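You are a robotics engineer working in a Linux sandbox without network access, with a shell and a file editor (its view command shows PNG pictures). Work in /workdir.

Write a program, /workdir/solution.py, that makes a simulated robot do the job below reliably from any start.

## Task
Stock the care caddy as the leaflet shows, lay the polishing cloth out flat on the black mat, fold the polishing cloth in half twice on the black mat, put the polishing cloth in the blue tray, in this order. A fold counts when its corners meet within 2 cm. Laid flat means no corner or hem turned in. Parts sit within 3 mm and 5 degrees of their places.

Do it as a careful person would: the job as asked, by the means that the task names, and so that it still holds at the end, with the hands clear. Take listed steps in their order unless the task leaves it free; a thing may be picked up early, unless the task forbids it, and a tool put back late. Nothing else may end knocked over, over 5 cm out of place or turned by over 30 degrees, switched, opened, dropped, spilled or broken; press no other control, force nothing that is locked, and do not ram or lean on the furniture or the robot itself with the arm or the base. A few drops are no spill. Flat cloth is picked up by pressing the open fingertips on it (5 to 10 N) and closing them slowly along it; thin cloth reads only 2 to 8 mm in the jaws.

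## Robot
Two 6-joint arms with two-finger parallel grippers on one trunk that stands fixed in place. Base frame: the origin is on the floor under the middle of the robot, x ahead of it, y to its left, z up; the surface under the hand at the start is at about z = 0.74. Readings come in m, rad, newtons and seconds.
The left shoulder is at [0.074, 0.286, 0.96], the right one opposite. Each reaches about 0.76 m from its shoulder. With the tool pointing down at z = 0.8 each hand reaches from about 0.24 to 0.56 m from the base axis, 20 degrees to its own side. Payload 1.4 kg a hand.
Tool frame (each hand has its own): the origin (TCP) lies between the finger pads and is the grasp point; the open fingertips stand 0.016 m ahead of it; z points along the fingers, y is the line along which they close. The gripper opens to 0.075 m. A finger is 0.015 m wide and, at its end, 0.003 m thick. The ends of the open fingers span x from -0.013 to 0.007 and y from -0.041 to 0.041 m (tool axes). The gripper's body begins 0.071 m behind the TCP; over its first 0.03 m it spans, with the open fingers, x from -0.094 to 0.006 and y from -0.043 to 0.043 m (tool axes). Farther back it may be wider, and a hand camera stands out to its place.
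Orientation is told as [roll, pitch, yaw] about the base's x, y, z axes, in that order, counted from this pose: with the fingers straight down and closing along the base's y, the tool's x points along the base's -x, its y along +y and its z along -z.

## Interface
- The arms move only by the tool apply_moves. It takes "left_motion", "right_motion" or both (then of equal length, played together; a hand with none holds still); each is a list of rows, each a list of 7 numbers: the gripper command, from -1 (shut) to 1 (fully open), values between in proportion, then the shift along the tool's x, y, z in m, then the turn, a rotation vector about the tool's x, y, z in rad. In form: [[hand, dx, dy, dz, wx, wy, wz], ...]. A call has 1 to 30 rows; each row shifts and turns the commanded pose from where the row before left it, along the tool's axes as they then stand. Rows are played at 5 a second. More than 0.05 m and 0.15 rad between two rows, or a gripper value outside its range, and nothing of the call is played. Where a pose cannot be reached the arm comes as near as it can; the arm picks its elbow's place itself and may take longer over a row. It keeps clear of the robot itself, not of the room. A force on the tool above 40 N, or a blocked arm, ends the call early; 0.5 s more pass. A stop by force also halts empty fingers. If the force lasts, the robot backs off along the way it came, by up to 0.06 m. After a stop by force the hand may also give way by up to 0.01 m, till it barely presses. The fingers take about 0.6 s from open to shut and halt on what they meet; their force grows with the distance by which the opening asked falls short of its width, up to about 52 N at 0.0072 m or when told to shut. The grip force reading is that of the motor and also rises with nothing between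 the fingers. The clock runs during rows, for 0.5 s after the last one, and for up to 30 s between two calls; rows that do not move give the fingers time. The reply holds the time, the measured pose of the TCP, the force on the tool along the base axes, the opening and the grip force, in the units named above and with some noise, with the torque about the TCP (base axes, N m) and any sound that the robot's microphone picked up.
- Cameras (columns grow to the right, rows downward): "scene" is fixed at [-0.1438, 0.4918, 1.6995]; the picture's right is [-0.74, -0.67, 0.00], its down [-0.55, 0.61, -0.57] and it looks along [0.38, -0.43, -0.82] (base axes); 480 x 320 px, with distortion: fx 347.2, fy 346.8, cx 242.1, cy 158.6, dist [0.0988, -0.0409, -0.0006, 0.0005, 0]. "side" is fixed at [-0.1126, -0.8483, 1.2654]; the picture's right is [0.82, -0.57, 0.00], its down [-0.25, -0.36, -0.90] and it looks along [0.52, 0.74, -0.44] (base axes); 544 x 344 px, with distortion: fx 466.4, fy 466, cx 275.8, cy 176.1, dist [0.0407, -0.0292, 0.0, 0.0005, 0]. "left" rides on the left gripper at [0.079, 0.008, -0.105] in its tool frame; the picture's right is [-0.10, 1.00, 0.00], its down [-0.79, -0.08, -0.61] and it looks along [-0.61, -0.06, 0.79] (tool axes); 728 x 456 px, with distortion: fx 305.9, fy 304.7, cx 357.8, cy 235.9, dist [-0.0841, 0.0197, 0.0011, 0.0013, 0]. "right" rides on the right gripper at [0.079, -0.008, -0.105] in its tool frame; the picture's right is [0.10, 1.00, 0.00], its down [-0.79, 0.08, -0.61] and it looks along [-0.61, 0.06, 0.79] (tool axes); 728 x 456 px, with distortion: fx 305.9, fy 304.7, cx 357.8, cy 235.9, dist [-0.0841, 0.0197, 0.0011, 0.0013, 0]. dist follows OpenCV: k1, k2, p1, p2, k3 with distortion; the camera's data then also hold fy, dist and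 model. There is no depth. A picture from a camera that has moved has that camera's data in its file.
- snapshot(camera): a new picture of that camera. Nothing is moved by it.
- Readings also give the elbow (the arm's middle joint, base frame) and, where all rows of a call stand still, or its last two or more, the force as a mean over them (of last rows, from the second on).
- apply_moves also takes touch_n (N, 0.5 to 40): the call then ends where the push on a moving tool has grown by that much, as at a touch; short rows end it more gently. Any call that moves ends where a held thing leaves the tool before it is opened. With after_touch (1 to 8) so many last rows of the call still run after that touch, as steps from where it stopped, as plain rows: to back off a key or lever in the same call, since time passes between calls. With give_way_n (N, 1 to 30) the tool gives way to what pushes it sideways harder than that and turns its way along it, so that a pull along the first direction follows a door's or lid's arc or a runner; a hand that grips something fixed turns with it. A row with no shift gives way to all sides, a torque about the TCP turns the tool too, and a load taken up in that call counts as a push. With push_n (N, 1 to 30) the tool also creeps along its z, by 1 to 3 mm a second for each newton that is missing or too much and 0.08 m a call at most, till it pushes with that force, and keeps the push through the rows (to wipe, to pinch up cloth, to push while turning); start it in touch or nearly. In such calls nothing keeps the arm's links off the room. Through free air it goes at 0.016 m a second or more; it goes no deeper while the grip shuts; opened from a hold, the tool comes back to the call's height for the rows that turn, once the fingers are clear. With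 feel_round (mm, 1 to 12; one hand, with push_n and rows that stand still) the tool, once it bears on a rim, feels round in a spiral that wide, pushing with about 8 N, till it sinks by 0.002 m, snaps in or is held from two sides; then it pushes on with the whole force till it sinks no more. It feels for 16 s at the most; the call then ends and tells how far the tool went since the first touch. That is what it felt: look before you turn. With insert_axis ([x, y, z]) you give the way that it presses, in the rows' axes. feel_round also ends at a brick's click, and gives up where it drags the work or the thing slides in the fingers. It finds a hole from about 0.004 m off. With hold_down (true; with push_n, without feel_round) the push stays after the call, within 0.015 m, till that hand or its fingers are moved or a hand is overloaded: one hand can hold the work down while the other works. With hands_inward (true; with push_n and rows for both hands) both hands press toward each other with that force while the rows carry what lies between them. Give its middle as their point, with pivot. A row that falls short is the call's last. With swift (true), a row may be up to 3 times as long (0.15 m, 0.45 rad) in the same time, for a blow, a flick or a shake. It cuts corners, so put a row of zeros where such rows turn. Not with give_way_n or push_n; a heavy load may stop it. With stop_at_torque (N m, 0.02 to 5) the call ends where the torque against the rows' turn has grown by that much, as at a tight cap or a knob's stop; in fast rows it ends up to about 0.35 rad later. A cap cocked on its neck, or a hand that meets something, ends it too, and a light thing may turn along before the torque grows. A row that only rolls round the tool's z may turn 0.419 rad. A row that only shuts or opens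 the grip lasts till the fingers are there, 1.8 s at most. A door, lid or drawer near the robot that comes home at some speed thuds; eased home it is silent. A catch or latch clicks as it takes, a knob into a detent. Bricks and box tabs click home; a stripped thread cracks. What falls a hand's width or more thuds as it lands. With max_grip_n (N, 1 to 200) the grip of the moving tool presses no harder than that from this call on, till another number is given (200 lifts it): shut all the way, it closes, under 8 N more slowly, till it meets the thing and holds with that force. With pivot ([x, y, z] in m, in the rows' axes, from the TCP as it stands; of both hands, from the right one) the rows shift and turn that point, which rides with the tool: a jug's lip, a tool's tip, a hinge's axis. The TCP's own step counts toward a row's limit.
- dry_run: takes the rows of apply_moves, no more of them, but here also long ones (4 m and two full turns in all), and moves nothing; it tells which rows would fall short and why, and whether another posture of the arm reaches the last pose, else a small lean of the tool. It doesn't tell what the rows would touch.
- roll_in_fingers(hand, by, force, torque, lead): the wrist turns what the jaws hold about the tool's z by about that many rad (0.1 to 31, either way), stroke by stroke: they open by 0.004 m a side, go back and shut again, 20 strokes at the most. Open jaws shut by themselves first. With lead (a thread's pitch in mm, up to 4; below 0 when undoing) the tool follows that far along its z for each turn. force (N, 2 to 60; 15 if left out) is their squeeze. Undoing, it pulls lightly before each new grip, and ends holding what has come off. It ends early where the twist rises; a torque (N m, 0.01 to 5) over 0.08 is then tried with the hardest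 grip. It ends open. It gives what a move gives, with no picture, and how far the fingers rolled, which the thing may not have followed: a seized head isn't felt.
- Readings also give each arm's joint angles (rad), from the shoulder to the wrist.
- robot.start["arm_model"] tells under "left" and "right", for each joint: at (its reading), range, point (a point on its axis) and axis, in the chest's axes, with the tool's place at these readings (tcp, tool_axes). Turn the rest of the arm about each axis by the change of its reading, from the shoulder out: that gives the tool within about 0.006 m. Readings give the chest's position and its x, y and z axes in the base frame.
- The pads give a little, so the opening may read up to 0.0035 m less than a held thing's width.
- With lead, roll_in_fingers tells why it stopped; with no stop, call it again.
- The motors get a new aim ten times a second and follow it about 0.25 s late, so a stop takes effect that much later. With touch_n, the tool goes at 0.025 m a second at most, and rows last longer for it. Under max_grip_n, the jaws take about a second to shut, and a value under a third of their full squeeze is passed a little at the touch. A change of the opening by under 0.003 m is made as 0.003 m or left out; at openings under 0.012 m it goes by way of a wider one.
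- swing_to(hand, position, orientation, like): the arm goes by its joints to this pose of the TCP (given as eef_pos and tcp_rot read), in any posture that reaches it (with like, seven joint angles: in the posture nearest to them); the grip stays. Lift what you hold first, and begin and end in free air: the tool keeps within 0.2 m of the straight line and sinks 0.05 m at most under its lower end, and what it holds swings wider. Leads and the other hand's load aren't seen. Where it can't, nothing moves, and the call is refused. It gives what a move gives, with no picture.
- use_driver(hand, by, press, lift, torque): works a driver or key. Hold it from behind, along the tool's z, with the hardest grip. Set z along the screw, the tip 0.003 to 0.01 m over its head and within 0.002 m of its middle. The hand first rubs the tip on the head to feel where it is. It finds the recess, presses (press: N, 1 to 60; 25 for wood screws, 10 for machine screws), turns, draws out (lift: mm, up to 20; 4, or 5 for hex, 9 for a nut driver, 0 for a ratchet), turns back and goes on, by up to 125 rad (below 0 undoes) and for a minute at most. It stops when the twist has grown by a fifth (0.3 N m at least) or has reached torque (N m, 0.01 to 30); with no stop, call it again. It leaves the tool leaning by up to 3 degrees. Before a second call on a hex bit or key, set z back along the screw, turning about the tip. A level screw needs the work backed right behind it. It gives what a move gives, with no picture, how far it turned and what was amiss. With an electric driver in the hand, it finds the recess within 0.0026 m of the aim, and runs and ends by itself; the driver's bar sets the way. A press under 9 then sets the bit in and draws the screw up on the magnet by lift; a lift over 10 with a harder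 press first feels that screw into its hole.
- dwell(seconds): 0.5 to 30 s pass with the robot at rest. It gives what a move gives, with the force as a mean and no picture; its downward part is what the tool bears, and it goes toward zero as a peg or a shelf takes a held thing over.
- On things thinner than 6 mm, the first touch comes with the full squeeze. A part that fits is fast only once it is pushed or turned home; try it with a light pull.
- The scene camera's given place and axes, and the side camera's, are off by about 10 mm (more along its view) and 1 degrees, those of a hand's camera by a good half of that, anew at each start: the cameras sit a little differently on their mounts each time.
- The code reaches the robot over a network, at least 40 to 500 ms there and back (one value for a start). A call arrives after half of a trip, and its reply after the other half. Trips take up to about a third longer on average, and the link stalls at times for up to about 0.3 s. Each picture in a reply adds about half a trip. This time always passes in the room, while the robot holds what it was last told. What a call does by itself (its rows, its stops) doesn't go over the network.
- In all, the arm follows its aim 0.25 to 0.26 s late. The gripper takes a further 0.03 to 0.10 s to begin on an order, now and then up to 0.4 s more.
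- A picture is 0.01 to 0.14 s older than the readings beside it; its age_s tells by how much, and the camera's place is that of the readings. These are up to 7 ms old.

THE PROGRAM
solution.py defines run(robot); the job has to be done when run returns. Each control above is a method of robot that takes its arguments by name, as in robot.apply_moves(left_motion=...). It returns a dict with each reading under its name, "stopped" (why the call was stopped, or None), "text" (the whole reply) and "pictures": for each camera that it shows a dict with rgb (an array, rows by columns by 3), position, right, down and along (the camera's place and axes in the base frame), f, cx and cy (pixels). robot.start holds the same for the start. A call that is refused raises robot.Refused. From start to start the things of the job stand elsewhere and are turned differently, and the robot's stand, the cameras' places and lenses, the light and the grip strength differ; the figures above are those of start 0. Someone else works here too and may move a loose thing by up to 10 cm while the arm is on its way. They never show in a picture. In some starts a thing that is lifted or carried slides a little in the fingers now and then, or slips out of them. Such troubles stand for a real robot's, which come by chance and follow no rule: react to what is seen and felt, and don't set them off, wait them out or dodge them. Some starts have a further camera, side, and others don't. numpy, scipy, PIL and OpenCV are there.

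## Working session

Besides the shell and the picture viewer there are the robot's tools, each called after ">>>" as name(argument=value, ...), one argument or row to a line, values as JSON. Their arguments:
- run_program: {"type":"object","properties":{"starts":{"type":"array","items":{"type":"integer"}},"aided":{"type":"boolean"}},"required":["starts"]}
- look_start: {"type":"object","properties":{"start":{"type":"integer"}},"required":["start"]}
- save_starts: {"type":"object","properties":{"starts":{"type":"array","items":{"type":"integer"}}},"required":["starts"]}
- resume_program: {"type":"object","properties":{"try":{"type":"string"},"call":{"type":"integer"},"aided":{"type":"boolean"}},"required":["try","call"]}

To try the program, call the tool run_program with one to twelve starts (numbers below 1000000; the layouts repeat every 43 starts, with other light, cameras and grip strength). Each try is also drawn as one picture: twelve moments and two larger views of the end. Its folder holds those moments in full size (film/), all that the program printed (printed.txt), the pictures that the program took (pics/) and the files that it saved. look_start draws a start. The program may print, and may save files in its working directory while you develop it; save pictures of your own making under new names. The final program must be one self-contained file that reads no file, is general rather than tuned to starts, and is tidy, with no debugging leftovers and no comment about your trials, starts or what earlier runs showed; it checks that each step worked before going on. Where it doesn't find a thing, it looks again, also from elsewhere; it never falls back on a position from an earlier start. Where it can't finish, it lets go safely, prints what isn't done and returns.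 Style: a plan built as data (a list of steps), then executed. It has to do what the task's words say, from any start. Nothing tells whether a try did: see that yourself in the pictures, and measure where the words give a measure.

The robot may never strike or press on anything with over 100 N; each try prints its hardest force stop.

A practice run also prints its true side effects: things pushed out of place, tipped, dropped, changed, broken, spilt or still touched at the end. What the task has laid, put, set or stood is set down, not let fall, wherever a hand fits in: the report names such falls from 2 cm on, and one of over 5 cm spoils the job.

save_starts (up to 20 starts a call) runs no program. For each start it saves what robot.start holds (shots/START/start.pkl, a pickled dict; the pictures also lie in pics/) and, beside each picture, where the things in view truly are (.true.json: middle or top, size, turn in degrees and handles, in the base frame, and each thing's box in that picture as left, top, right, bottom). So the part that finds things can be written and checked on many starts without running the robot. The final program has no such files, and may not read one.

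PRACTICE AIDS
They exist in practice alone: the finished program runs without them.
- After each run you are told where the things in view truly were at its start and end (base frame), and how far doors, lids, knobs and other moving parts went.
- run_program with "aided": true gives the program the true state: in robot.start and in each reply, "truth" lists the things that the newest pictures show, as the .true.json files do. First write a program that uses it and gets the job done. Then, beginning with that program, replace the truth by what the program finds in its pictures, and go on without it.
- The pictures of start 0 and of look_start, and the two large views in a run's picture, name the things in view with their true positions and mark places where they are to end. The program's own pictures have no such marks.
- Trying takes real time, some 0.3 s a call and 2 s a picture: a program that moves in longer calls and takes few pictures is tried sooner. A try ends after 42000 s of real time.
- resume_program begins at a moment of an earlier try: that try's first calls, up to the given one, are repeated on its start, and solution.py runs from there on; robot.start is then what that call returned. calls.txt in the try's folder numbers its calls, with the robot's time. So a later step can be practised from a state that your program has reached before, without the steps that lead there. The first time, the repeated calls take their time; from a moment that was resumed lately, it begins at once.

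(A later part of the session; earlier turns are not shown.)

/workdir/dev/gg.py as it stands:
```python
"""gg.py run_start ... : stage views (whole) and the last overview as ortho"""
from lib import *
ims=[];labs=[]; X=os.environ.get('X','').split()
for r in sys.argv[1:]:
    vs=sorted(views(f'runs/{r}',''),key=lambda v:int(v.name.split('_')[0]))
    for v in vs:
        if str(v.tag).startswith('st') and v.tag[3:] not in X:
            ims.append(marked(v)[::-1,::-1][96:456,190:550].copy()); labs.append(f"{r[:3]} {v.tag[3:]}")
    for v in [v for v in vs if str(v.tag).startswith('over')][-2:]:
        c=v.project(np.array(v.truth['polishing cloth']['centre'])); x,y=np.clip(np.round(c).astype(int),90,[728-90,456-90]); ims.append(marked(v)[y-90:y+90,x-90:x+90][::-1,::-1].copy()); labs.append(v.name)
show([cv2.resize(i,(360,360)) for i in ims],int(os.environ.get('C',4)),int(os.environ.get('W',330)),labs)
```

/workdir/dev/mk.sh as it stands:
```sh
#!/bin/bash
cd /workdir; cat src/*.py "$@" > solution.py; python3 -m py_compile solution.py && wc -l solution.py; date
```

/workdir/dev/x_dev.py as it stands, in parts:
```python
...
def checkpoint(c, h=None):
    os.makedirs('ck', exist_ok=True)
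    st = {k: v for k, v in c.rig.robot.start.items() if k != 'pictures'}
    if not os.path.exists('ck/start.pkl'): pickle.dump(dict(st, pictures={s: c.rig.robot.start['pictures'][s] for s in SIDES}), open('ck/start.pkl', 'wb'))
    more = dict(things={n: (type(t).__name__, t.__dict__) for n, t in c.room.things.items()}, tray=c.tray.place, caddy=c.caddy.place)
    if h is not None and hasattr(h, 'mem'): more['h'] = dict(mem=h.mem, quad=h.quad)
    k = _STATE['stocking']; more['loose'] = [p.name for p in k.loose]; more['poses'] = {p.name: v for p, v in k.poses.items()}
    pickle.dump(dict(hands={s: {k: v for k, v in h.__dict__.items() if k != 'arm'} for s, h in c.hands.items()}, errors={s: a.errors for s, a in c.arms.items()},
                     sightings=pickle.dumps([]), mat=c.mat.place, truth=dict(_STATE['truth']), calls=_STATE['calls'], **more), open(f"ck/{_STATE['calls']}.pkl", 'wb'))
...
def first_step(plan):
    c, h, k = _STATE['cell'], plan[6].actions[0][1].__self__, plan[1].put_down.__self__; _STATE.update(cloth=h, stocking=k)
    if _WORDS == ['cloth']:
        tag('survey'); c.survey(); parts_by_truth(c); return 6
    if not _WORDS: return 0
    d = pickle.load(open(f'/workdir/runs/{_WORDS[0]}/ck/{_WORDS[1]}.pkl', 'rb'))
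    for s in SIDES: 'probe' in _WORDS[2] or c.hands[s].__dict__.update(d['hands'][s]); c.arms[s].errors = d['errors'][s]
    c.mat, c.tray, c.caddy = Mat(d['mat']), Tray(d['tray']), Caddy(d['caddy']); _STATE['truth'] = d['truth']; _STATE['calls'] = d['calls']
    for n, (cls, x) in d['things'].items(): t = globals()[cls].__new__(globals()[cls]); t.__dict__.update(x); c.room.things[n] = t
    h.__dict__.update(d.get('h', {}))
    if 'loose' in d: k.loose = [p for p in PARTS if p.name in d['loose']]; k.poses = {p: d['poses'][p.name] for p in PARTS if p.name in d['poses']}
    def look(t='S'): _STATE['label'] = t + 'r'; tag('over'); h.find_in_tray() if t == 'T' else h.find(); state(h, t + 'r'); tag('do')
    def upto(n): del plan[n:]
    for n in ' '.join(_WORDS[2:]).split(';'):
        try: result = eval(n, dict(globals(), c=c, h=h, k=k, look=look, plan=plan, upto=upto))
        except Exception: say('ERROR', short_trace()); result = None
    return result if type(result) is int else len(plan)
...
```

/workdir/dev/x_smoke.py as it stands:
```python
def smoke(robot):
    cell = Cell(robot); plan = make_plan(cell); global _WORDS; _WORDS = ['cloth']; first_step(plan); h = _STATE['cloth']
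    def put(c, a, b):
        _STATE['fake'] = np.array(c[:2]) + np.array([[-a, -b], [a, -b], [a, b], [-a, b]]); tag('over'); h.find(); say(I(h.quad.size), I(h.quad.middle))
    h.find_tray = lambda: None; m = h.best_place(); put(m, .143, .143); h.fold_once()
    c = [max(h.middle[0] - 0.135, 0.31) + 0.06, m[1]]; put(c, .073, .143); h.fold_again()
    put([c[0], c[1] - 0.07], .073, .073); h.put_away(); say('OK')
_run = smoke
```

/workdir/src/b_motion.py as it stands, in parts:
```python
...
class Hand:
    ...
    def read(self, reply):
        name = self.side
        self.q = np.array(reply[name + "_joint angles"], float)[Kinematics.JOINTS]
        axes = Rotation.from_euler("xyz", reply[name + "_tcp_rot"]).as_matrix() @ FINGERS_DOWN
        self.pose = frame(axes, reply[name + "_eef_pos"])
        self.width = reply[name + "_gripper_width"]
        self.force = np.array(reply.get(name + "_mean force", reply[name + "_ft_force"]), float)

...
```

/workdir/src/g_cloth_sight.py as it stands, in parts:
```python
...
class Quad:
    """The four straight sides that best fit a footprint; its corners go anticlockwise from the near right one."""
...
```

```bash
cd /workdir && dev/mk.sh dev/hooks.py dev/x_dev.py dev/x_smoke.py; timeout 560 ./py dev/fake.py 5 2500 2>&1 | tail -30
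```

```text
2905 solution.py
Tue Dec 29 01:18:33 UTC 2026
/workdir/dev/fake.py:35: DeprecationWarning: Arrays of 2-dimensional vectors are deprecated. Use arrays of 3-dimensional vectors instead. (deprecated in NumPy 2.0)
  k=np.array(S._STATE['fake']); im[np.all([np.cross(b-a,P[...,:2]-a)>0 for a,b in zip(k,np.roll(k,-1,0))],axis=0)]=(240,200,90)
[17 t16.2 r5] [281,284] [380,-63,747]
[31 t28.6 r6]    ST pinched 0:[74,134,0] 1:[74,-146,0] 2:[-146,-146,0] 3:[-146,134,0] z 26 w [30,30] top 59 F [1. 0. 1.]
[33 t35.0 r6]    ST lay9 0:[159,126,0] 1:[159,-154,0] 2:[-61,-154,0] 3:[-61,126,0] z 5 w [30,30] top 59 F [1. 0. 1.]
[39 t41.2 r6] [145,287] [370,-64,747]
[41 t44.8 r7]    corner 3 [11,0,0] less truth ['[63,6,3]', '[-157,6,3]']
[51 t55.0 r7]    ST pinched 0:[136,18,0] 1:[136,-262,0] 2:[-84,-262,0] 3:[-84,18,0] z 20 w [30] top 59 F [ 0.  0. -0.]
[54 t60.4 r7]    tip [20,-7,-2] less truth ['[-2,7,3]', '[218,7,3]'] axes [ 0.19 -0.85 -0.49]
[57 t65.2 r7]    ST slid 0:[23,26,0] 1:[23,-254,0] 2:[-197,-254,0] 3:[-197,26,0] z 28 w [450] top 59 F [1. 0. 1.]
[62 t74.4 r7]    ST freed 0:[23,26,0] 1:[23,-254,0] 2:[-197,-254,0] 3:[-197,26,0] z 28 w [30] top 59 F [1. 0. 1.]
[64 t78.2 r7]    ST top 0:[22,143,0] 1:[22,-137,0] 2:[-198,-137,0] 3:[-198,143,0] z 80 w [30] top 59 F [1. 0. 1.]
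[65 t78.2 r7]    corner 1 [18,5,0] less truth ['[-1,9,3]', '[219,9,3]']
[67 t80.8 r7]    ST placed 0:[37,239,0] 1:[37,-41,0] 2:[-183,-41,0] 3:[-183,239,0] z 11 w [30] top 59 F [1. 0. 1.]
[69 t82.4 r8]    ST opened 0:[44,253,0] 1:[44,-27,0] 2:[-176,-27,0] 3:[-176,253,0] z 29 w [500] top 59 F [1. 0. 1.]
[73 t87.4 r8] [146,144] [371,-136,747]
[75 t91.4 r8]    corner 2 [16,10,0] less truth ['[-5,-123,3]', '[-5,157,3]']
[81 t97.8 r8]    ST before 0:[82,112,0] 1:[82,-168,0] 2:[-138,-168,0] 3:[-138,112,0] z 27 w [450] top 59 F [1. 0. 1.]
[83 t99.2 r8]    ST under 0:[79,149,0] 1:[79,-131,0] 2:[-141,-131,0] 3:[-141,149,0] z 21 w [450] top 59 F [1. 0. 1.]
[85 t101.0 r8]    ST shut 0:[79,149,0] 1:[79,-131,0] 2:[-141,-131,0] 3:[-141,149,0] z 21 w [30] top 59 F [1. 0. 1.]
[87 t105.2 r9]    ST rim 0:[227,-134,0] 1:[227,-414,0] 2:[7,-414,0] 3:[7,-134,0] z 56 w [30] top 59 F [1. 0. 1.]
[89 t107.8 r9]    ST in 0:[217,-283,0] 1:[217,-563,0] 2:[-3,-563,0] 3:[-3,-283,0] z 19 w [30] top 59 F [1. 0. 1.]
[91 t110.0 r9] OK
[91 t110.0 r9] END
```

```bash
cd /workdir && dev/mk.sh dev/hooks.py dev/x_dev.py && echo "144 135_start5 155 look('F');h.fold_again();look('G');h.put_away();look('T')" >> dev/resume.txt
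```

```text
2897 solution.py
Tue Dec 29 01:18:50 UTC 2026
```

>>> resume_program(
  try="135_start5",
  call=155,
  aided=true,
)

```text
start 5: the program ran to its end; ended at 384 s after 50 calls; force stops 0; side effects: none; picture: runs/144_start5/film.png
truly, at the start (base frame, m): floor oil bottle middle [0.219, -0.456, 0.79], turned -174.0 degrees; beeswax jar middle [0.288, -0.432, 0.76], turned 9.0 degrees; felt buffer middle [0.3, -0.551, 0.764], turned -9.0 degrees; light stain pot middle [0.24, -0.352, 0.763], turned -49.0 degrees; dark stain pot middle [0.279, -0.297, 0.763], turned -172.0 degrees; polishing cloth middle [0.47, 0.301, 0.76], its own corners [[0.431, 0.285, 0.741], [0.487, 0.192, 0.741], [0.421, 0.252, 0.747], [0.538, 0.385, 0.743]], 22% lying open; black mat top [0.353, -0.07, 0.744], turned -90.0 degrees; tray top [0.283, 0.285, 0.744], turned -92.0 degrees; care caddy middle [0.423, -0.395, 0.753], turned -90.0 degrees; blue tray middle [0.283, 0.285, 0.75], turned -92.0 degrees; leaflet middle [0.679, -0.193, 0.873], turned -100.0 degrees
truly, at the end (base frame, m): floor oil bottle middle [0.219, -0.456, 0.79], turned -174.0 degrees; beeswax jar middle [0.288, -0.432, 0.76], turned 9.0 degrees; felt buffer middle [0.3, -0.551, 0.764], turned -9.0 degrees; light stain pot middle [0.24, -0.352, 0.763], turned -49.0 degrees; dark stain pot middle [0.279, -0.297, 0.763], turned -172.0 degrees; polishing cloth middle [0.359, -0.084, 0.748], its own corners [[0.419, -0.19, 0.751], [0.435, -0.091, 0.754], [0.432, -0.099, 0.752], [0.422, -0.19, 0.753]], 33% lying open; black mat top [0.353, -0.07, 0.744], turned -90.0 degrees; tray top [0.283, 0.285, 0.744], turned -92.0 degrees; blue tray middle [0.283, 0.285,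 0.75], turned -92.0 degrees; care caddy middle [0.423, -0.395, 0.753], turned -90.0 degrees
```

```bash
cd /workdir && cat runs/144_start5/log.txt | cut -c1-330; ./py dev/gg.py 144_start5
```

```text
[158 t280.9 r8] STATE Fr open 0.5 area 0.0421 sides [146,289,142,291] fill 0.987 dent 1 yaw -0 box [146,292] mat 1 MEET {21:10,30:4} z [7,1,2,9]
[160 t286.9 r14]    corner 3 [-4,2,0] less truth ['[-128,11,1]', '[-138,13,2]']
[167 t307.6 r134]    ST pinched 0:[104,-264,7] 1:[108,22,1] 2:[101,23,2] 3:[107,-264,8] z 11 w [56] top 19 F [1. 1. 0.]
[170 t314.6 r173]    tip [-9,7,-2] less truth ['[10,4,2]', '[17,3,0]'] axes [ 0.17 -0.86 -0.49]
[173 t320.8 r207]    ST slid 0:[9,-258,7] 1:[17,22,20] 2:[15,25,23] 3:[12,-258,8] z 30 w [445] top 63 F [-2. -0.  0.]
[178 t333.0 r303]    ST freed 0:[8,-258,7] 1:[16,12,39] 2:[15,13,43] 3:[11,-258,9] z 30 w [25] top 43 F [-1.  0.  0.]
[180 t338.1 r335]    ST top 0:[9,-140,7] 1:[20,-2,97] 2:[19,-4,96] 3:[12,-140,9] z 80 w [25] top 99 F [-2.  2. -0.]
[180 t338.1 r335] ERROR File "solution.py", line 2856, in first_step | File "solution.py", line 2623, in fold_again | File "solution.py", line 2626, in finish | File "solution.py", line 2827, in checkpoint | pickle <class '<run_path>.Quad'>: import of module '<run_path>' failed
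[183 t343.3 r350] STATE Gr open 0.34 area 0.0282 sides [142,188,155,190] fill 0.952 dent 3 yaw -1 box [154,192] mat 1 at [[-6,-53,7],[4,64,32],[5,41,17],[-3,-53,9]] MAX 120 xy 117
[183 t343.3 r350] ERROR File "solution.py", line 2856, in first_step | File "solution.py", line 2853, in look | File "solution.py", line 2819, in state | File "solution.py", line 2827, in checkpoint | pickle <class '<run_path>.Quad'>: import of module '<run_path>' failed
[187 t353.4 r361]    corner 2 [0,-3,0] less truth ['[21,70,-29]', '[20,93,-14]']
[193 t362.5 r372]    ST before 0:[49,-196,7] 1:[58,-79,32] 2:[59,-102,17] 3:[52,-196,9] z 26 w [447] top 35 F [ 1.  1. -0.]
[195 t365.0 r380]    ST under 0:[46,-162,7] 1:[62,-63,10] 2:[59,-71,8] 3:[49,-162,9] z 28 w [447] top 20 F [-1.  1.  1.]
[197 t368.1 r390]    ST shut 0:[44,-160,7] 1:[60,-61,10] 2:[57,-69,8] 3:[47,-160,9] z 29 w [0] top 17 F [-1.  0.  0.]
[198 t370.2 r393] ERROR File "solution.py", line 2856, in first_step | File "solution.py", line 2677, in put_away | File "solution.py", line 2645, in take_edge
[205 t382.7 r411] STATE Tr open 0.33 area 0.0278 sides [142,190,158,182] fill 0.938 dent 3 yaw -1 box [157,189] mat 1 at [[-8,-47,7],[8,52,10],[5,44,8],[-5,-47,9]] MAX 100 xy 100 tray [174,490] mid [93,-396] top 0.761
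[205 t382.7 r411] ERROR File "solution.py", line 2856, in first_step | File "solution.py", line 2853, in look | File "solution.py", line 2819, in state | File "solution.py", line 2827, in checkpoint | pickle <class '<run_path>.Quad'>: import of module '<run_path>' failed
[205 t382.7 r411] END
```

View /workdir/view/a.png

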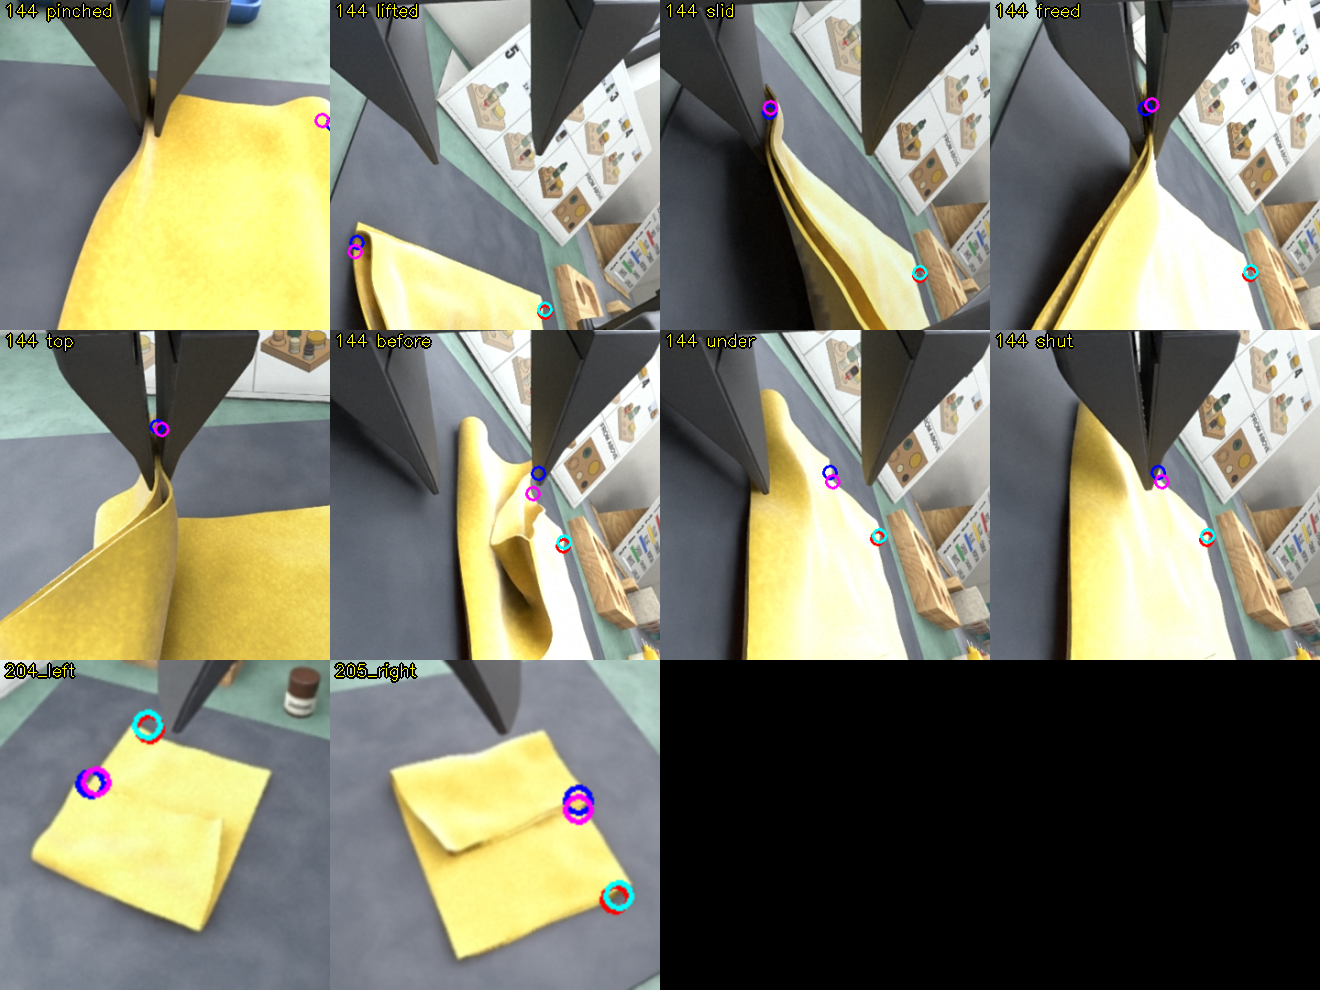

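```bash
cd /workdir && python3 - <<'E'
import re
p='dev/x_dev.py'; s=open(p).read()
s=s.replace("more['h'] = dict(mem=h.mem, quad=h.quad)","more['h'] = dict(mem=h.mem); more['quad'] = {k: v for k, v in h.quad.__dict__.items() if isinstance(v, (np.ndarray, float, int, list))}")
s=s.replace("    h.__dict__.update(d.get('h', {}))\n","    h.__dict__.update(d.get('h', {}))\n    if 'quad' in d: h.quad = Quad.__new__(Quad); h.quad.__dict__.update(d['quad'])\n")
open(p,'w').write(s)
E
sed -n '/^class Quad/,$p' src/g_cloth_sight.py; dev/mk.sh dev/hooks.py dev/x_dev.py && echo "145 135_start5 155 look('F');h.fold_again();look('G');h.put_away();look('T')" >> dev/resume.txt
```

```text
class Quad:
    """The four straight sides that best fit a footprint; its corners go anticlockwise from the near right one."""

    def __init__(self, footprint):
        outline = footprint.outline
        box = cv2.boxPoints(cv2.minAreaRect((outline[:, :2] * 1000).astype(np.float32))) / 1000
        box = np.column_stack([box, outline[:4, 2]])
        box = box[np.argsort(heading(box - box.mean(axis=0)))]
        lines, self.dent = [], 0.0
        for start, end, last in zip(box, np.roll(box, -1, axis=0), np.roll(box, 1, axis=0)):
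            along, across = [(outline - start) @ way / (way @ way) for way in (end - start, last - start)]
            on_side = (np.abs(along - 0.5) < 0.36) & (across < 0.5)
            slope, offset = np.polyfit(along[on_side], across[on_side], 1) if on_side.sum() > 10 else (0, 0)
            lines.append(np.cross(*[at_height(start + s * (end - start) + (offset + slope * s) * (last - start), 1) for s in (0, 1)]))
            self.dent = max(self.dent, np.max((across - offset - slope * along)[on_side], initial=0) * apart(start, last))
        meetings = np.cross(lines, np.roll(lines, 1, axis=0))
        self.corners = np.array([at_height(point / point[2], box[0, 2]) for point in meetings])
        self.middle = self.corners.mean(axis=0)
        edges = np.roll(self.corners, -1, axis=0) - self.corners
        self.sides = np.linalg.norm(edges, axis=1)
        self.inwards = np.array([unit(unit(after) - unit(before)) for after, before in zip(edges, np.roll(edges, 1, axis=0))])
        self.missing = np.array([np.min((outline - corner) @ inward) for corner, inward in zip(self.corners, self.inwards)])
        self.blunt = np.array([footprint.bluntness(corner, inward) for corner, inward in zip(self.corners, self.inwards)])
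        self.yaw = heading(edges[0] - edges[2] + np.cross(edges[1] - edges[3], UP))
        self.size = np.array([self.sides[::2].mean(), self.sides[1::2].mean()])
        self.box = np.array([apart(*box[:2]), apart(*box[1:3])])
        self.fill = footprint.area / self.box.prod()


def clothiness(rgb):
    """Over 1 where the picture shows the yellow cloth."""
    yellow = yellowness(rgb)
    logs = log_colours(rgb)
    tint = np.median(np.append(yellow[(np.abs(yellow) < 0.25) & (np.abs(greenness(rgb)) < 0.1)], 0.0))
    glare = np.clip((np.exp(logs[..., :2].min(axis=2)) - 215) / 30, 0, 1)
    needed = 0.30 - 0.24 * glare
    return (np.minimum((yellow - tint) / needed, 3) * (logs[..., 0] > logs[..., 1] - 0.1)).astype(np.float32)
2898 solution.py
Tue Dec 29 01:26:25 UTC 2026
```

>>> resume_program(
  try="135_start5",
  call=155,
  aided=true,
)

```text
start 5: the program ran to its end; ended at 396 s after 58 calls; force stops 0; side effects: none; picture: runs/145_start5/film.png
truly, at the start (base frame, m): floor oil bottle middle [0.219, -0.456, 0.79], turned -174.0 degrees; beeswax jar middle [0.288, -0.432, 0.76], turned 9.0 degrees; felt buffer middle [0.3, -0.551, 0.764], turned -9.0 degrees; light stain pot middle [0.24, -0.352, 0.763], turned -49.0 degrees; dark stain pot middle [0.279, -0.297, 0.763], turned -172.0 degrees; polishing cloth middle [0.47, 0.301, 0.76], its own corners [[0.431, 0.285, 0.741], [0.487, 0.192, 0.741], [0.421, 0.252, 0.747], [0.538, 0.385, 0.743]], 22% lying open; black mat top [0.353, -0.07, 0.744], turned -90.0 degrees; tray top [0.283, 0.285, 0.744], turned -92.0 degrees; care caddy middle [0.423, -0.395, 0.753], turned -90.0 degrees; blue tray middle [0.283, 0.285, 0.75], turned -92.0 degrees; leaflet middle [0.679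, -0.193, 0.873], turned -100.0 degrees
truly, at the end (base frame, m): floor oil bottle middle [0.219, -0.456, 0.79], turned -174.0 degrees; beeswax jar middle [0.288, -0.432, 0.76], turned 9.0 degrees; felt buffer middle [0.3, -0.551, 0.764], turned -9.0 degrees; light stain pot middle [0.24, -0.352, 0.763], turned -49.0 degrees; dark stain pot middle [0.279, -0.297, 0.763], turned -172.0 degrees; polishing cloth middle [0.273, 0.281, 0.751], its own corners [[0.325, 0.192, 0.748], [0.335, 0.237, 0.75], [0.313, 0.205, 0.753], [0.326, 0.19, 0.75]], 28% lying open; black mat top [0.353, -0.07, 0.744], turned -90.0 degrees; tray top [0.283, 0.285, 0.744], turned -92.0 degrees; blue tray middle [0.283, 0.285, 0.75], turned -92.0 degrees; shipping label middle [0.323, 0.555, 0.815], turned -90.0 degrees; label feeder middle [0.349, 0.555, 0.777], turned -90.0 degrees; care caddy middle [0.423, -0.395, 0.753], turned -90.0 degrees; yellow plug middle [0.33, -0.68, 0.747], turned -90.0 degrees; yellow lead middle [0.231, -0.71, 0.743]; yellow plug middle [0.33, -0.74, 0.747], turned -90.0 degrees; gypsum cube middle [0.423, -0.748, 0.775], turned -90.0 degrees
```

```bash
cd /workdir && cat runs/145_start5/log.txt | cut -c1-330; ./py dev/gg.py 145_start5
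```

```text
[158 t280.9 r8] STATE Fr open 0.5 area 0.0421 sides [146,289,142,291] fill 0.987 dent 1 yaw -0 box [146,292] mat 1 MEET {21:10,30:4} z [7,1,2,9]
[160 t286.9 r17]    corner 3 [-4,2,0] less truth ['[-128,11,1]', '[-138,13,2]']
[167 t307.7 r156]    ST pinched 0:[103,-264,7] 1:[108,22,1] 2:[101,23,2] 3:[106,-264,8] z 10 w [57] top 18 F [ 0.  0. -0.]
[170 t314.6 r191]    tip [-8,5,-2] less truth ['[10,4,2]', '[17,3,0]'] axes [ 0.17 -0.86 -0.49]
[173 t320.6 r219]    ST slid 0:[6,-256,7] 1:[14,22,21] 2:[13,24,25] 3:[10,-256,8] z 31 w [445] top 63 F [-1. -0.  0.]
[178 t332.8 r284]    ST freed 0:[6,-258,7] 1:[14,10,40] 2:[13,10,43] 3:[9,-258,9] z 31 w [25] top 43 F [-1. -0.  1.]
[180 t337.9 r333]    ST top 0:[8,-139,7] 1:[18,-2,96] 2:[17,-4,95] 3:[11,-139,9] z 81 w [25] top 99 F [-2.  3.  0.]
[181 t337.9 r340]    corner 1 [-5,6,0] less truth ['[17,3,-6]', '[20,3,-4]']
[183 t342.4 r370]    ST placed 0:[12,-41,4] 1:[18,6,29] 2:[18,4,29] 3:[15,-41,6] z 17 w [25] top 34 F [-1.  2.  0.]
[185 t345.1 r387]    ST opened 0:[13,-16,1] 1:[17,-1,10] 2:[15,-4,9] 3:[16,-16,3] z 26 w [498] top 32 F [-2.  2.  1.]
[189 t351.7 r398] STATE Gr open 0.26 area 0.0217 sides [147,146,149,146] fill 0.969 dent 1 yaw -1 box [152,148] mat 1 at [[-2,-7,1],[2,8,10],[0,5,9],[1,-7,3]] MAX 18 xy 16
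[193 t361.7 r410]    corner 2 [2,-2,0] less truth ['[22,131,-7]', '[24,134,-6]']
[199 t370.9 r423]    ST before 0:[51,-156,1] 1:[55,-141,10] 2:[53,-144,9] 3:[54,-156,3] z 23 w [448] top 32 F [ 1. -0. -2.]
[201 t373.4 r433]    ST under 0:[49,-121,1] 1:[55,-108,10] 2:[52,-111,9] 3:[52,-122,3] z 26 w [448] top 34 F [-1. -0.  1.]
[203 t376.9 r456]    ST shut 0:[48,-122,2] 1:[54,-107,10] 2:[51,-112,10] 3:[51,-123,3] z 25 w [18] top 31 F [-0.  0.  0.]
[205 t381.8 r491]    ST rim 0:[55,-141,5] 1:[53,-101,7] 2:[47,-131,11] 3:[58,-141,7] z 56 w [17] top 58 F [-0. -0.  0.]
[207 t385.3 r517]    ST in 0:[37,-164,4] 1:[43,-118,6] 2:[24,-151,9] 3:[38,-166,6] z 19 w [17] top 42 F [-0. -0.  2.]
[213 t394.8 r542] STATE Tr open 0.28 area 0.0226 sides [143,163,149,143] fill 0.922 dent 3 yaw -5 box [151,163] mat 0 at [[0,-14,4],[10,31,6],[-12,-1,9],[1,-16,6]] MAX 48 xy 48 tray [85,104] mid [-4,-20] top 0.777
[213 t394.8 r542] END
```

View /workdir/view/a.png

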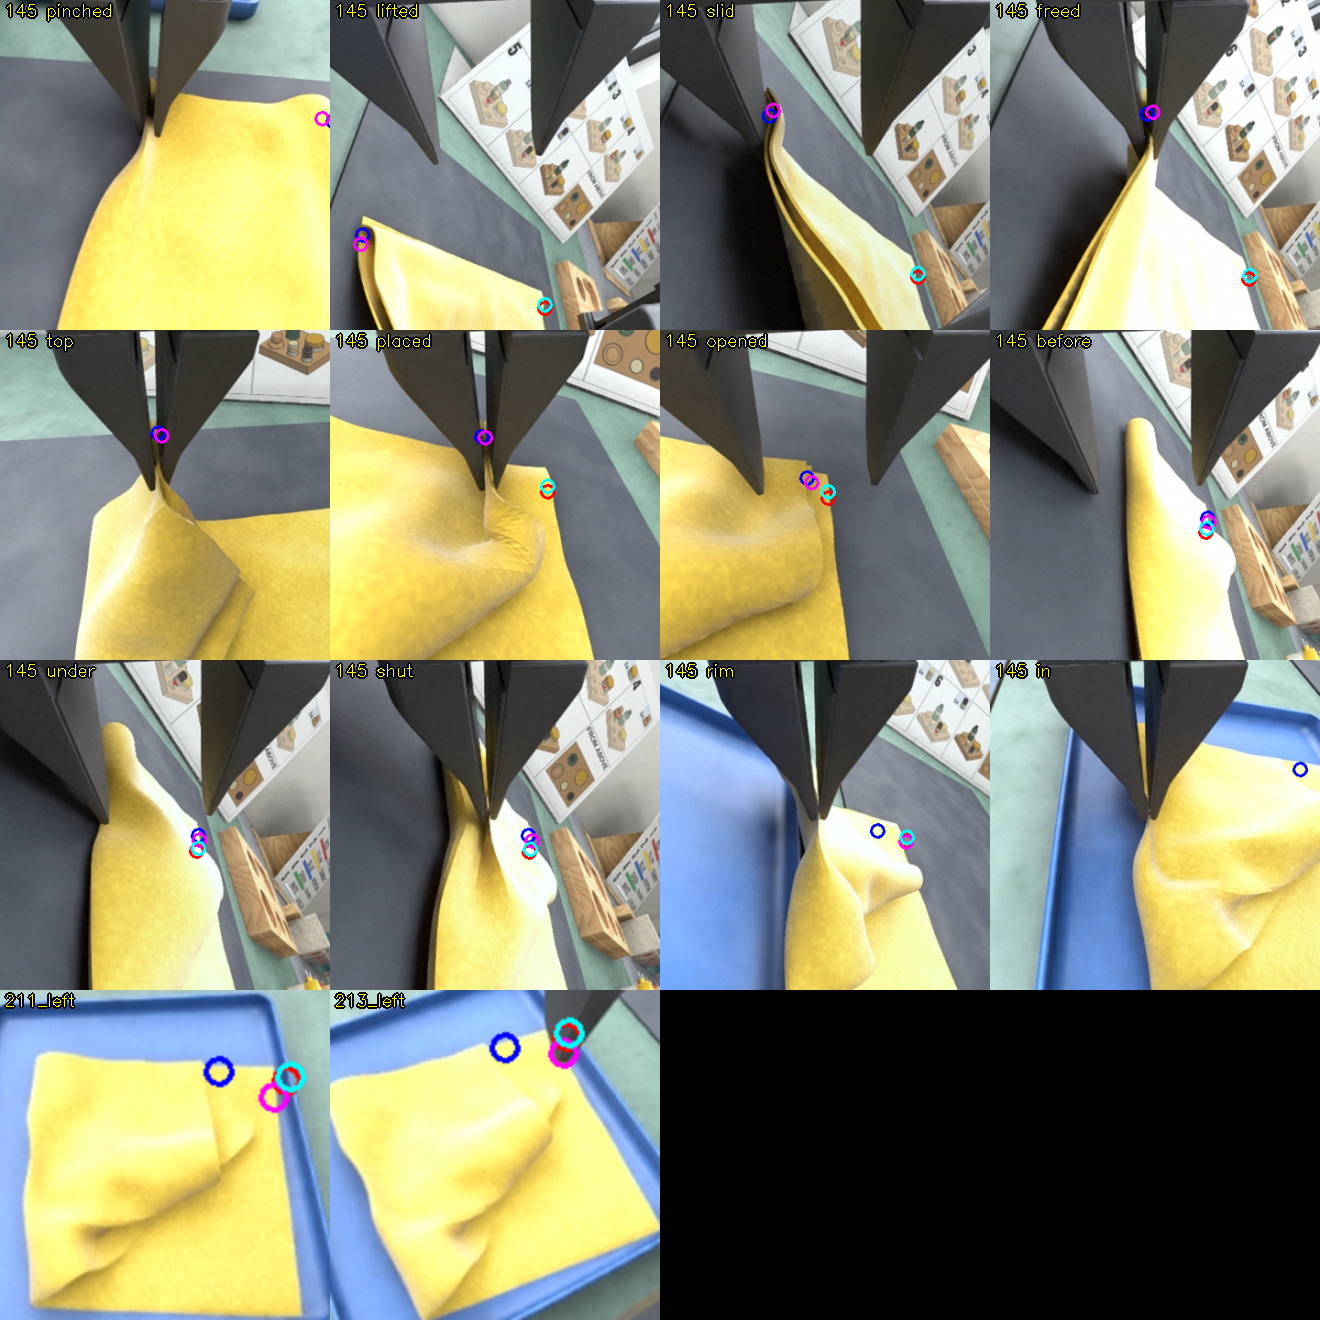

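```bash
cd /workdir && cat dev/vv.py; ls runs/145_start5/views; ./py dev/vv.py 145_start5:178:189
```

```text
"""vv.py run_start:call[:to] ... : full views, upright"""
from lib import *
ims=[];labs=[]
for a in sys.argv[1:]:
    r,*n=a.split(':'); lo=int(n[0]); hi=int(n[-1])
    for f in sorted(glob.glob(f'runs/{r}/views/*.pkl'),key=lambda f:int(os.path.basename(f).split('_')[0])):
        if lo<=int(os.path.basename(f).split('_')[0])<=hi:
            v=load_view(f)
            if not str(v.tag).startswith(os.environ.get('T','')): continue
            im=marked(v) if v.truth.get('polishing cloth') else v.rgb[...,::-1].copy()
            if os.environ.get('HID'): im[v.hidden]//=2
            ims.append(im[::-1,::-1].copy()); labs.append(f"{r[4:]} {v.name} {v.tag}")
show(ims,int(os.environ.get('C',3)),int(os.environ.get('W',560)),labs)
157_left.pkl
158_right.pkl
160_right.pkl
167_right.pkl
170_left.pkl
173_left.pkl
178_left.pkl
180_left.pkl
181_left.pkl
183_left.pkl
185_left.pkl
188_left.pkl
189_right.pkl
191_left.pkl
193_left.pkl
199_left.pkl
201_left.pkl
203_left.pkl
205_left.pkl
207_left.pkl
211_left.pkl
213_left.pkl
```

View /workdir/view/a.png

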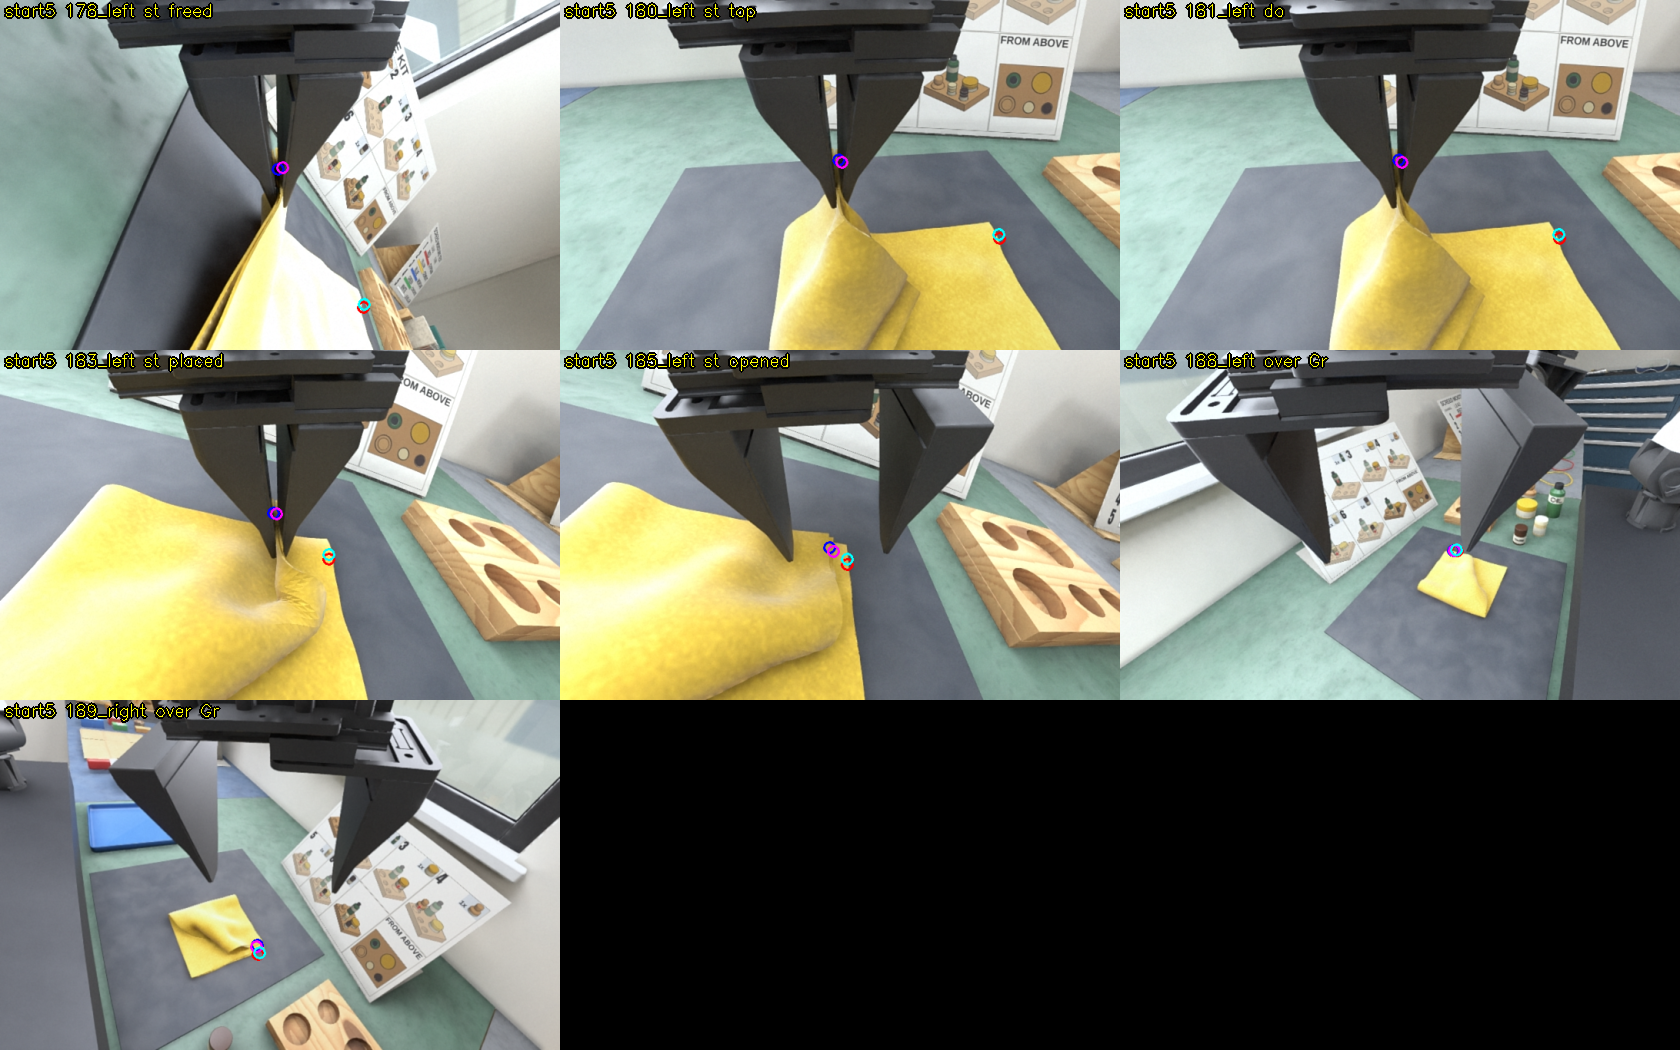

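```bash
cd /workdir && grep -E "ST (before|under|shut|rim|in)" runs/136_start5/log.txt | cut -c1-220; sed -n '/^    def move/,/^    def look/p' src/f_cell.py | head -150; cat dev/t_arch.py
```

```text
[173 t313.4 r364]    ST before 0:[56,-297,6] 1:[59,-12,1] 2:[52,-10,2] 3:[60,-297,8] z 24 w [384] top 17 F [-1. -0.  1.]
[175 t316.0 r377]    ST under 0:[59,-264,7] 1:[63,20,1] 2:[56,21,2] 3:[63,-264,8] z 21 w [384] top 19 F [-0.  1.  0.]
[177 t324.0 r433]    ST shut 0:[60,-263,7] 1:[59,21,1] 2:[54,21,3] 3:[64,-263,8] z 19 w [20] top 29 F [0. 0. 0.]
[195 t359.9 r583]    ST before 0:[46,-150,2] 1:[67,-121,6] 2:[75,-137,5] 3:[49,-150,3] z 26 w [440] top 22 F [0. 0. 0.]
[197 t362.5 r592]    ST under 0:[41,-117,2] 1:[63,-88,6] 2:[71,-104,5] 3:[44,-117,4] z 25 w [440] top 24 F [-1.  0.  1.]
[199 t370.9 r655]    ST shut 0:[40,-118,2] 1:[63,-90,5] 2:[70,-106,5] 3:[43,-118,3] z 24 w [27] top 34 F [-0.  0.  0.]
[201 t376.1 r699]    ST rim 0:[45,-112,5] 1:[66,-83,6] 2:[74,-98,9] 3:[48,-112,7] z 54 w [25] top 68 F [ 1. -2. -0.]
[203 t381.8 r754]    ST in 0:[43,-135,2] 1:[64,-106,7] 2:[70,-124,8] 3:[45,-136,3] z 18 w [22] top 33 F [ 1.  0. -1.]
    def move(self, goals, grips=None, **options):
        """Moves the hands to true poses, or through lists of them. Returns why it stopped early, or None."""
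        readings = {side: [self.arms[side].reading_for(pose) for pose in (goal if isinstance(goal, list) else [goal])]
                    for side, goal in goals.items()}
        return self.rig.go(readings, grips, **options)

    def can(self, ways, width):
        """Whether the robot itself would let the hands through these poses; a hand with none goes home."""
        paths = {}
        for side in SIDES:
            way = ways.get(side, [self.home(side)])
            point = tips_of(way[0])
            way = [self.stance(side, [max(point[0], 0.28), point[1], max(point[2], 0.88)])] + way
            paths[side] = [(self.arms[side].reading_for(pose), grip_for(width)) for pose in way]
        return self.rig.foresee(paths)

    def shift(self, shifts, grips=None, **options):
        return self.rig.go({side: shifted(self.hands[side].goal, by) for side, by in shifts.items()}, grips, **options)

    def bend(self, side, changes, **options):
        """Turns joints by each of these changes in turn, leaving the others where friction holds them."""
        hand = self.hands[side]
        return self.rig.go({side: list(hand.arm.forward(hand.arm.solve(hand.goal) + np.array(changes)))}, **options)

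    def ground(self, point):
        return MAT_Z if np.all(np.abs(apply(inverse(level_frame(self.mat.place)), point)[:2]) < MAT_HALF) else TABLE_Z

    def set_grips(self, grips, rows=1):
        paths = {}
        for side, grip in grips.items():
            hand = self.hands[side]
            paths[side] = [(hand.goal, g) for g in np.linspace(hand.grip, grip, rows + 1)[1:]]
        return self.rig.play(paths)

    def sweep(self, side, poses):
        """The arm's postures all along its way, by its joints, through these poses."""
        q = self.hands[side].arm.solve(np.array(poses))
        return np.vstack([np.linspace(a, b, 12) for a, b in zip(q, q[1:])])

    def way(self, side, start, goal, width):
        """The shortest of a few ways between two poses that keeps clear of the room."""
        ways = [[goal]]
        for height in (0.86, 0.92, 0.98):
            up, over = [self.leaning(side, at_height(tips_of(pose), max(height, tips_of(pose)[2])), pose[:3, :3], width=width)
                        for pose in (start, goal)]
            ways += [[pose for pose in via if pose is not None] + [goal] for via in ([up], [over], [up, over])]
        ways.append(ways[-1][:1] + [self.home(side)] + ways[-1][1:])
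        rooms = []
        for way in ways:
            room = self.room.clearance(arm_balls(self.hands[side].arm, self.sweep(side, [start] + way), width))
            if room.min() > min(0.02, room[0], room[-1]) - 0.002:
                return way
            rooms.append(room.min())
        return ways[int(np.argmax(rooms))]

    def schedule(self, goals, widths):
        """Stages, each a way for one hand or both, that take the hands to their goals clear of each other."""
        orders = [[goals]] + [[{side: goals[side]} for side in order] for order in (list(goals), list(goals)[::-1])]
        for side in SIDES:
            orders.append([{side: self.home(side)}] + [{s: goals[s]} for s in (other_side(side), side) if s in goals])
        tried = []
        for order in orders:
            now, stages, room = {side: self.pose(side) for side in SIDES}, [], []
            for stage in order:
                ways = {side: self.way(side, now[side], goal, widths[side]) for side, goal in stage.items()}
                legs = max(len(way) for way in ways.values())
                ends = {**now, **stage}
                sweeps = [self.sweep(side, ([now[side]] + ways.get(side, []) + [ends[side]] * legs)[:legs + 1]) for side in SIDES]
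                room += list(between(*[self.bulk(side, q, widths[side]) for side, q in zip(SIDES, sweeps)]).min(axis=0))
                now = ends
                stages.append(ways)
            if min(room) > min(0.015, room[0], room[-1]) - 0.002:
                return stages
            tried.append((min(room), stages))
        return max(tried, key=lambda t: t[0])[1]

    def travel(self, goals, widths=None, speed=0.25, rest=0):
        """Takes the hands through free air to these poses, with their fingers at these widths."""
        grips = {side: grip_for(width) for side, width in (widths or {}).items()}
        for _ in range(3):
            spans = {side: max(hand.width, (widths or {}).get(side, 0.0)) for side, hand in self.hands.items()}
            for stage in self.schedule(goals, spans):
                if self.move(stage, grips, speed=speed, rest=rest, by_joints=True, persist=True):
                    self.shift({side: [0, hand.sign * 0.03, 0.02] for side, hand in self.hands.items()})
                    break
            if all(np.dot(gap(self.pose(side), goal), (1, 0.2)) < 0.03 for side, goal in goals.items()):
                return
        raise Hindered("a hand could not get to where it was sent")

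    def withdraw(self):
        self.travel({side: self.home(side) for side in SIDES}, dict.fromkeys(SIDES, OPEN_WIDTH))

    def is_withdrawn(self):
        return all(gap(self.pose(side), self.home(side))[0] < 0.04 for side in SIDES)

    def look(self, side):
from t_face2 import *
import lib
Y=np.array([0,1.,0])
def fac(point,inward,roll,lean=0.17): return with_tips_at(point, rot(np.multiply.outer(roll, np.cross(inward, UP))) @ tool_axes(heading(inward)+math.pi/2, lean))
for m in sorted(rooms):
    room=rooms[m]; xe=max(m[0]-0.135,0.31); cy=np.clip(0,m[1]-0.02,m[1]+0.02); o=f'{m} xe {xe:.3f}'
    edge=np.array([xe+0.141-0.045,cy+0.142,MAT_Z]); inw=-Y; r=1.05; W=0.03
    jaws=edge+(W/2+0.003)*(math.sin(r)*UP+math.cos(r)*inw)
    L=fac(jaws+0.015*inw+0.003*UP,inw,r); o+=f" L {ok('left',L,room,W)}"
    Lb=arm_balls(K['left'],K['left'].solve(L),W)
    for inset in (0.04,0.06,0.08):
        o+=f' | {inset*1000:.0f}:'
        for askew in (0,0.3):
            res=[]
            for lean in range(0,61,5):
                p=with_tips_at(edge+inset*inw,tool_axes(math.pi/2-askew,R(lean)))
                if ok('right',p,room,0.06)==2 and ok('right',shifted(p,0.025*UP),room,0.06)==2: res.append((lean,1000*(0.025+between(Lb,arm_balls(K['right'],K['right'].solve(p),0.05)))))
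            o+=' '+(f"{res[0][0]}:{res[0][1]:.0f}..{res[-1][0]}:{res[-1][1]:.0f}" if res else '-')
    print(o)
```

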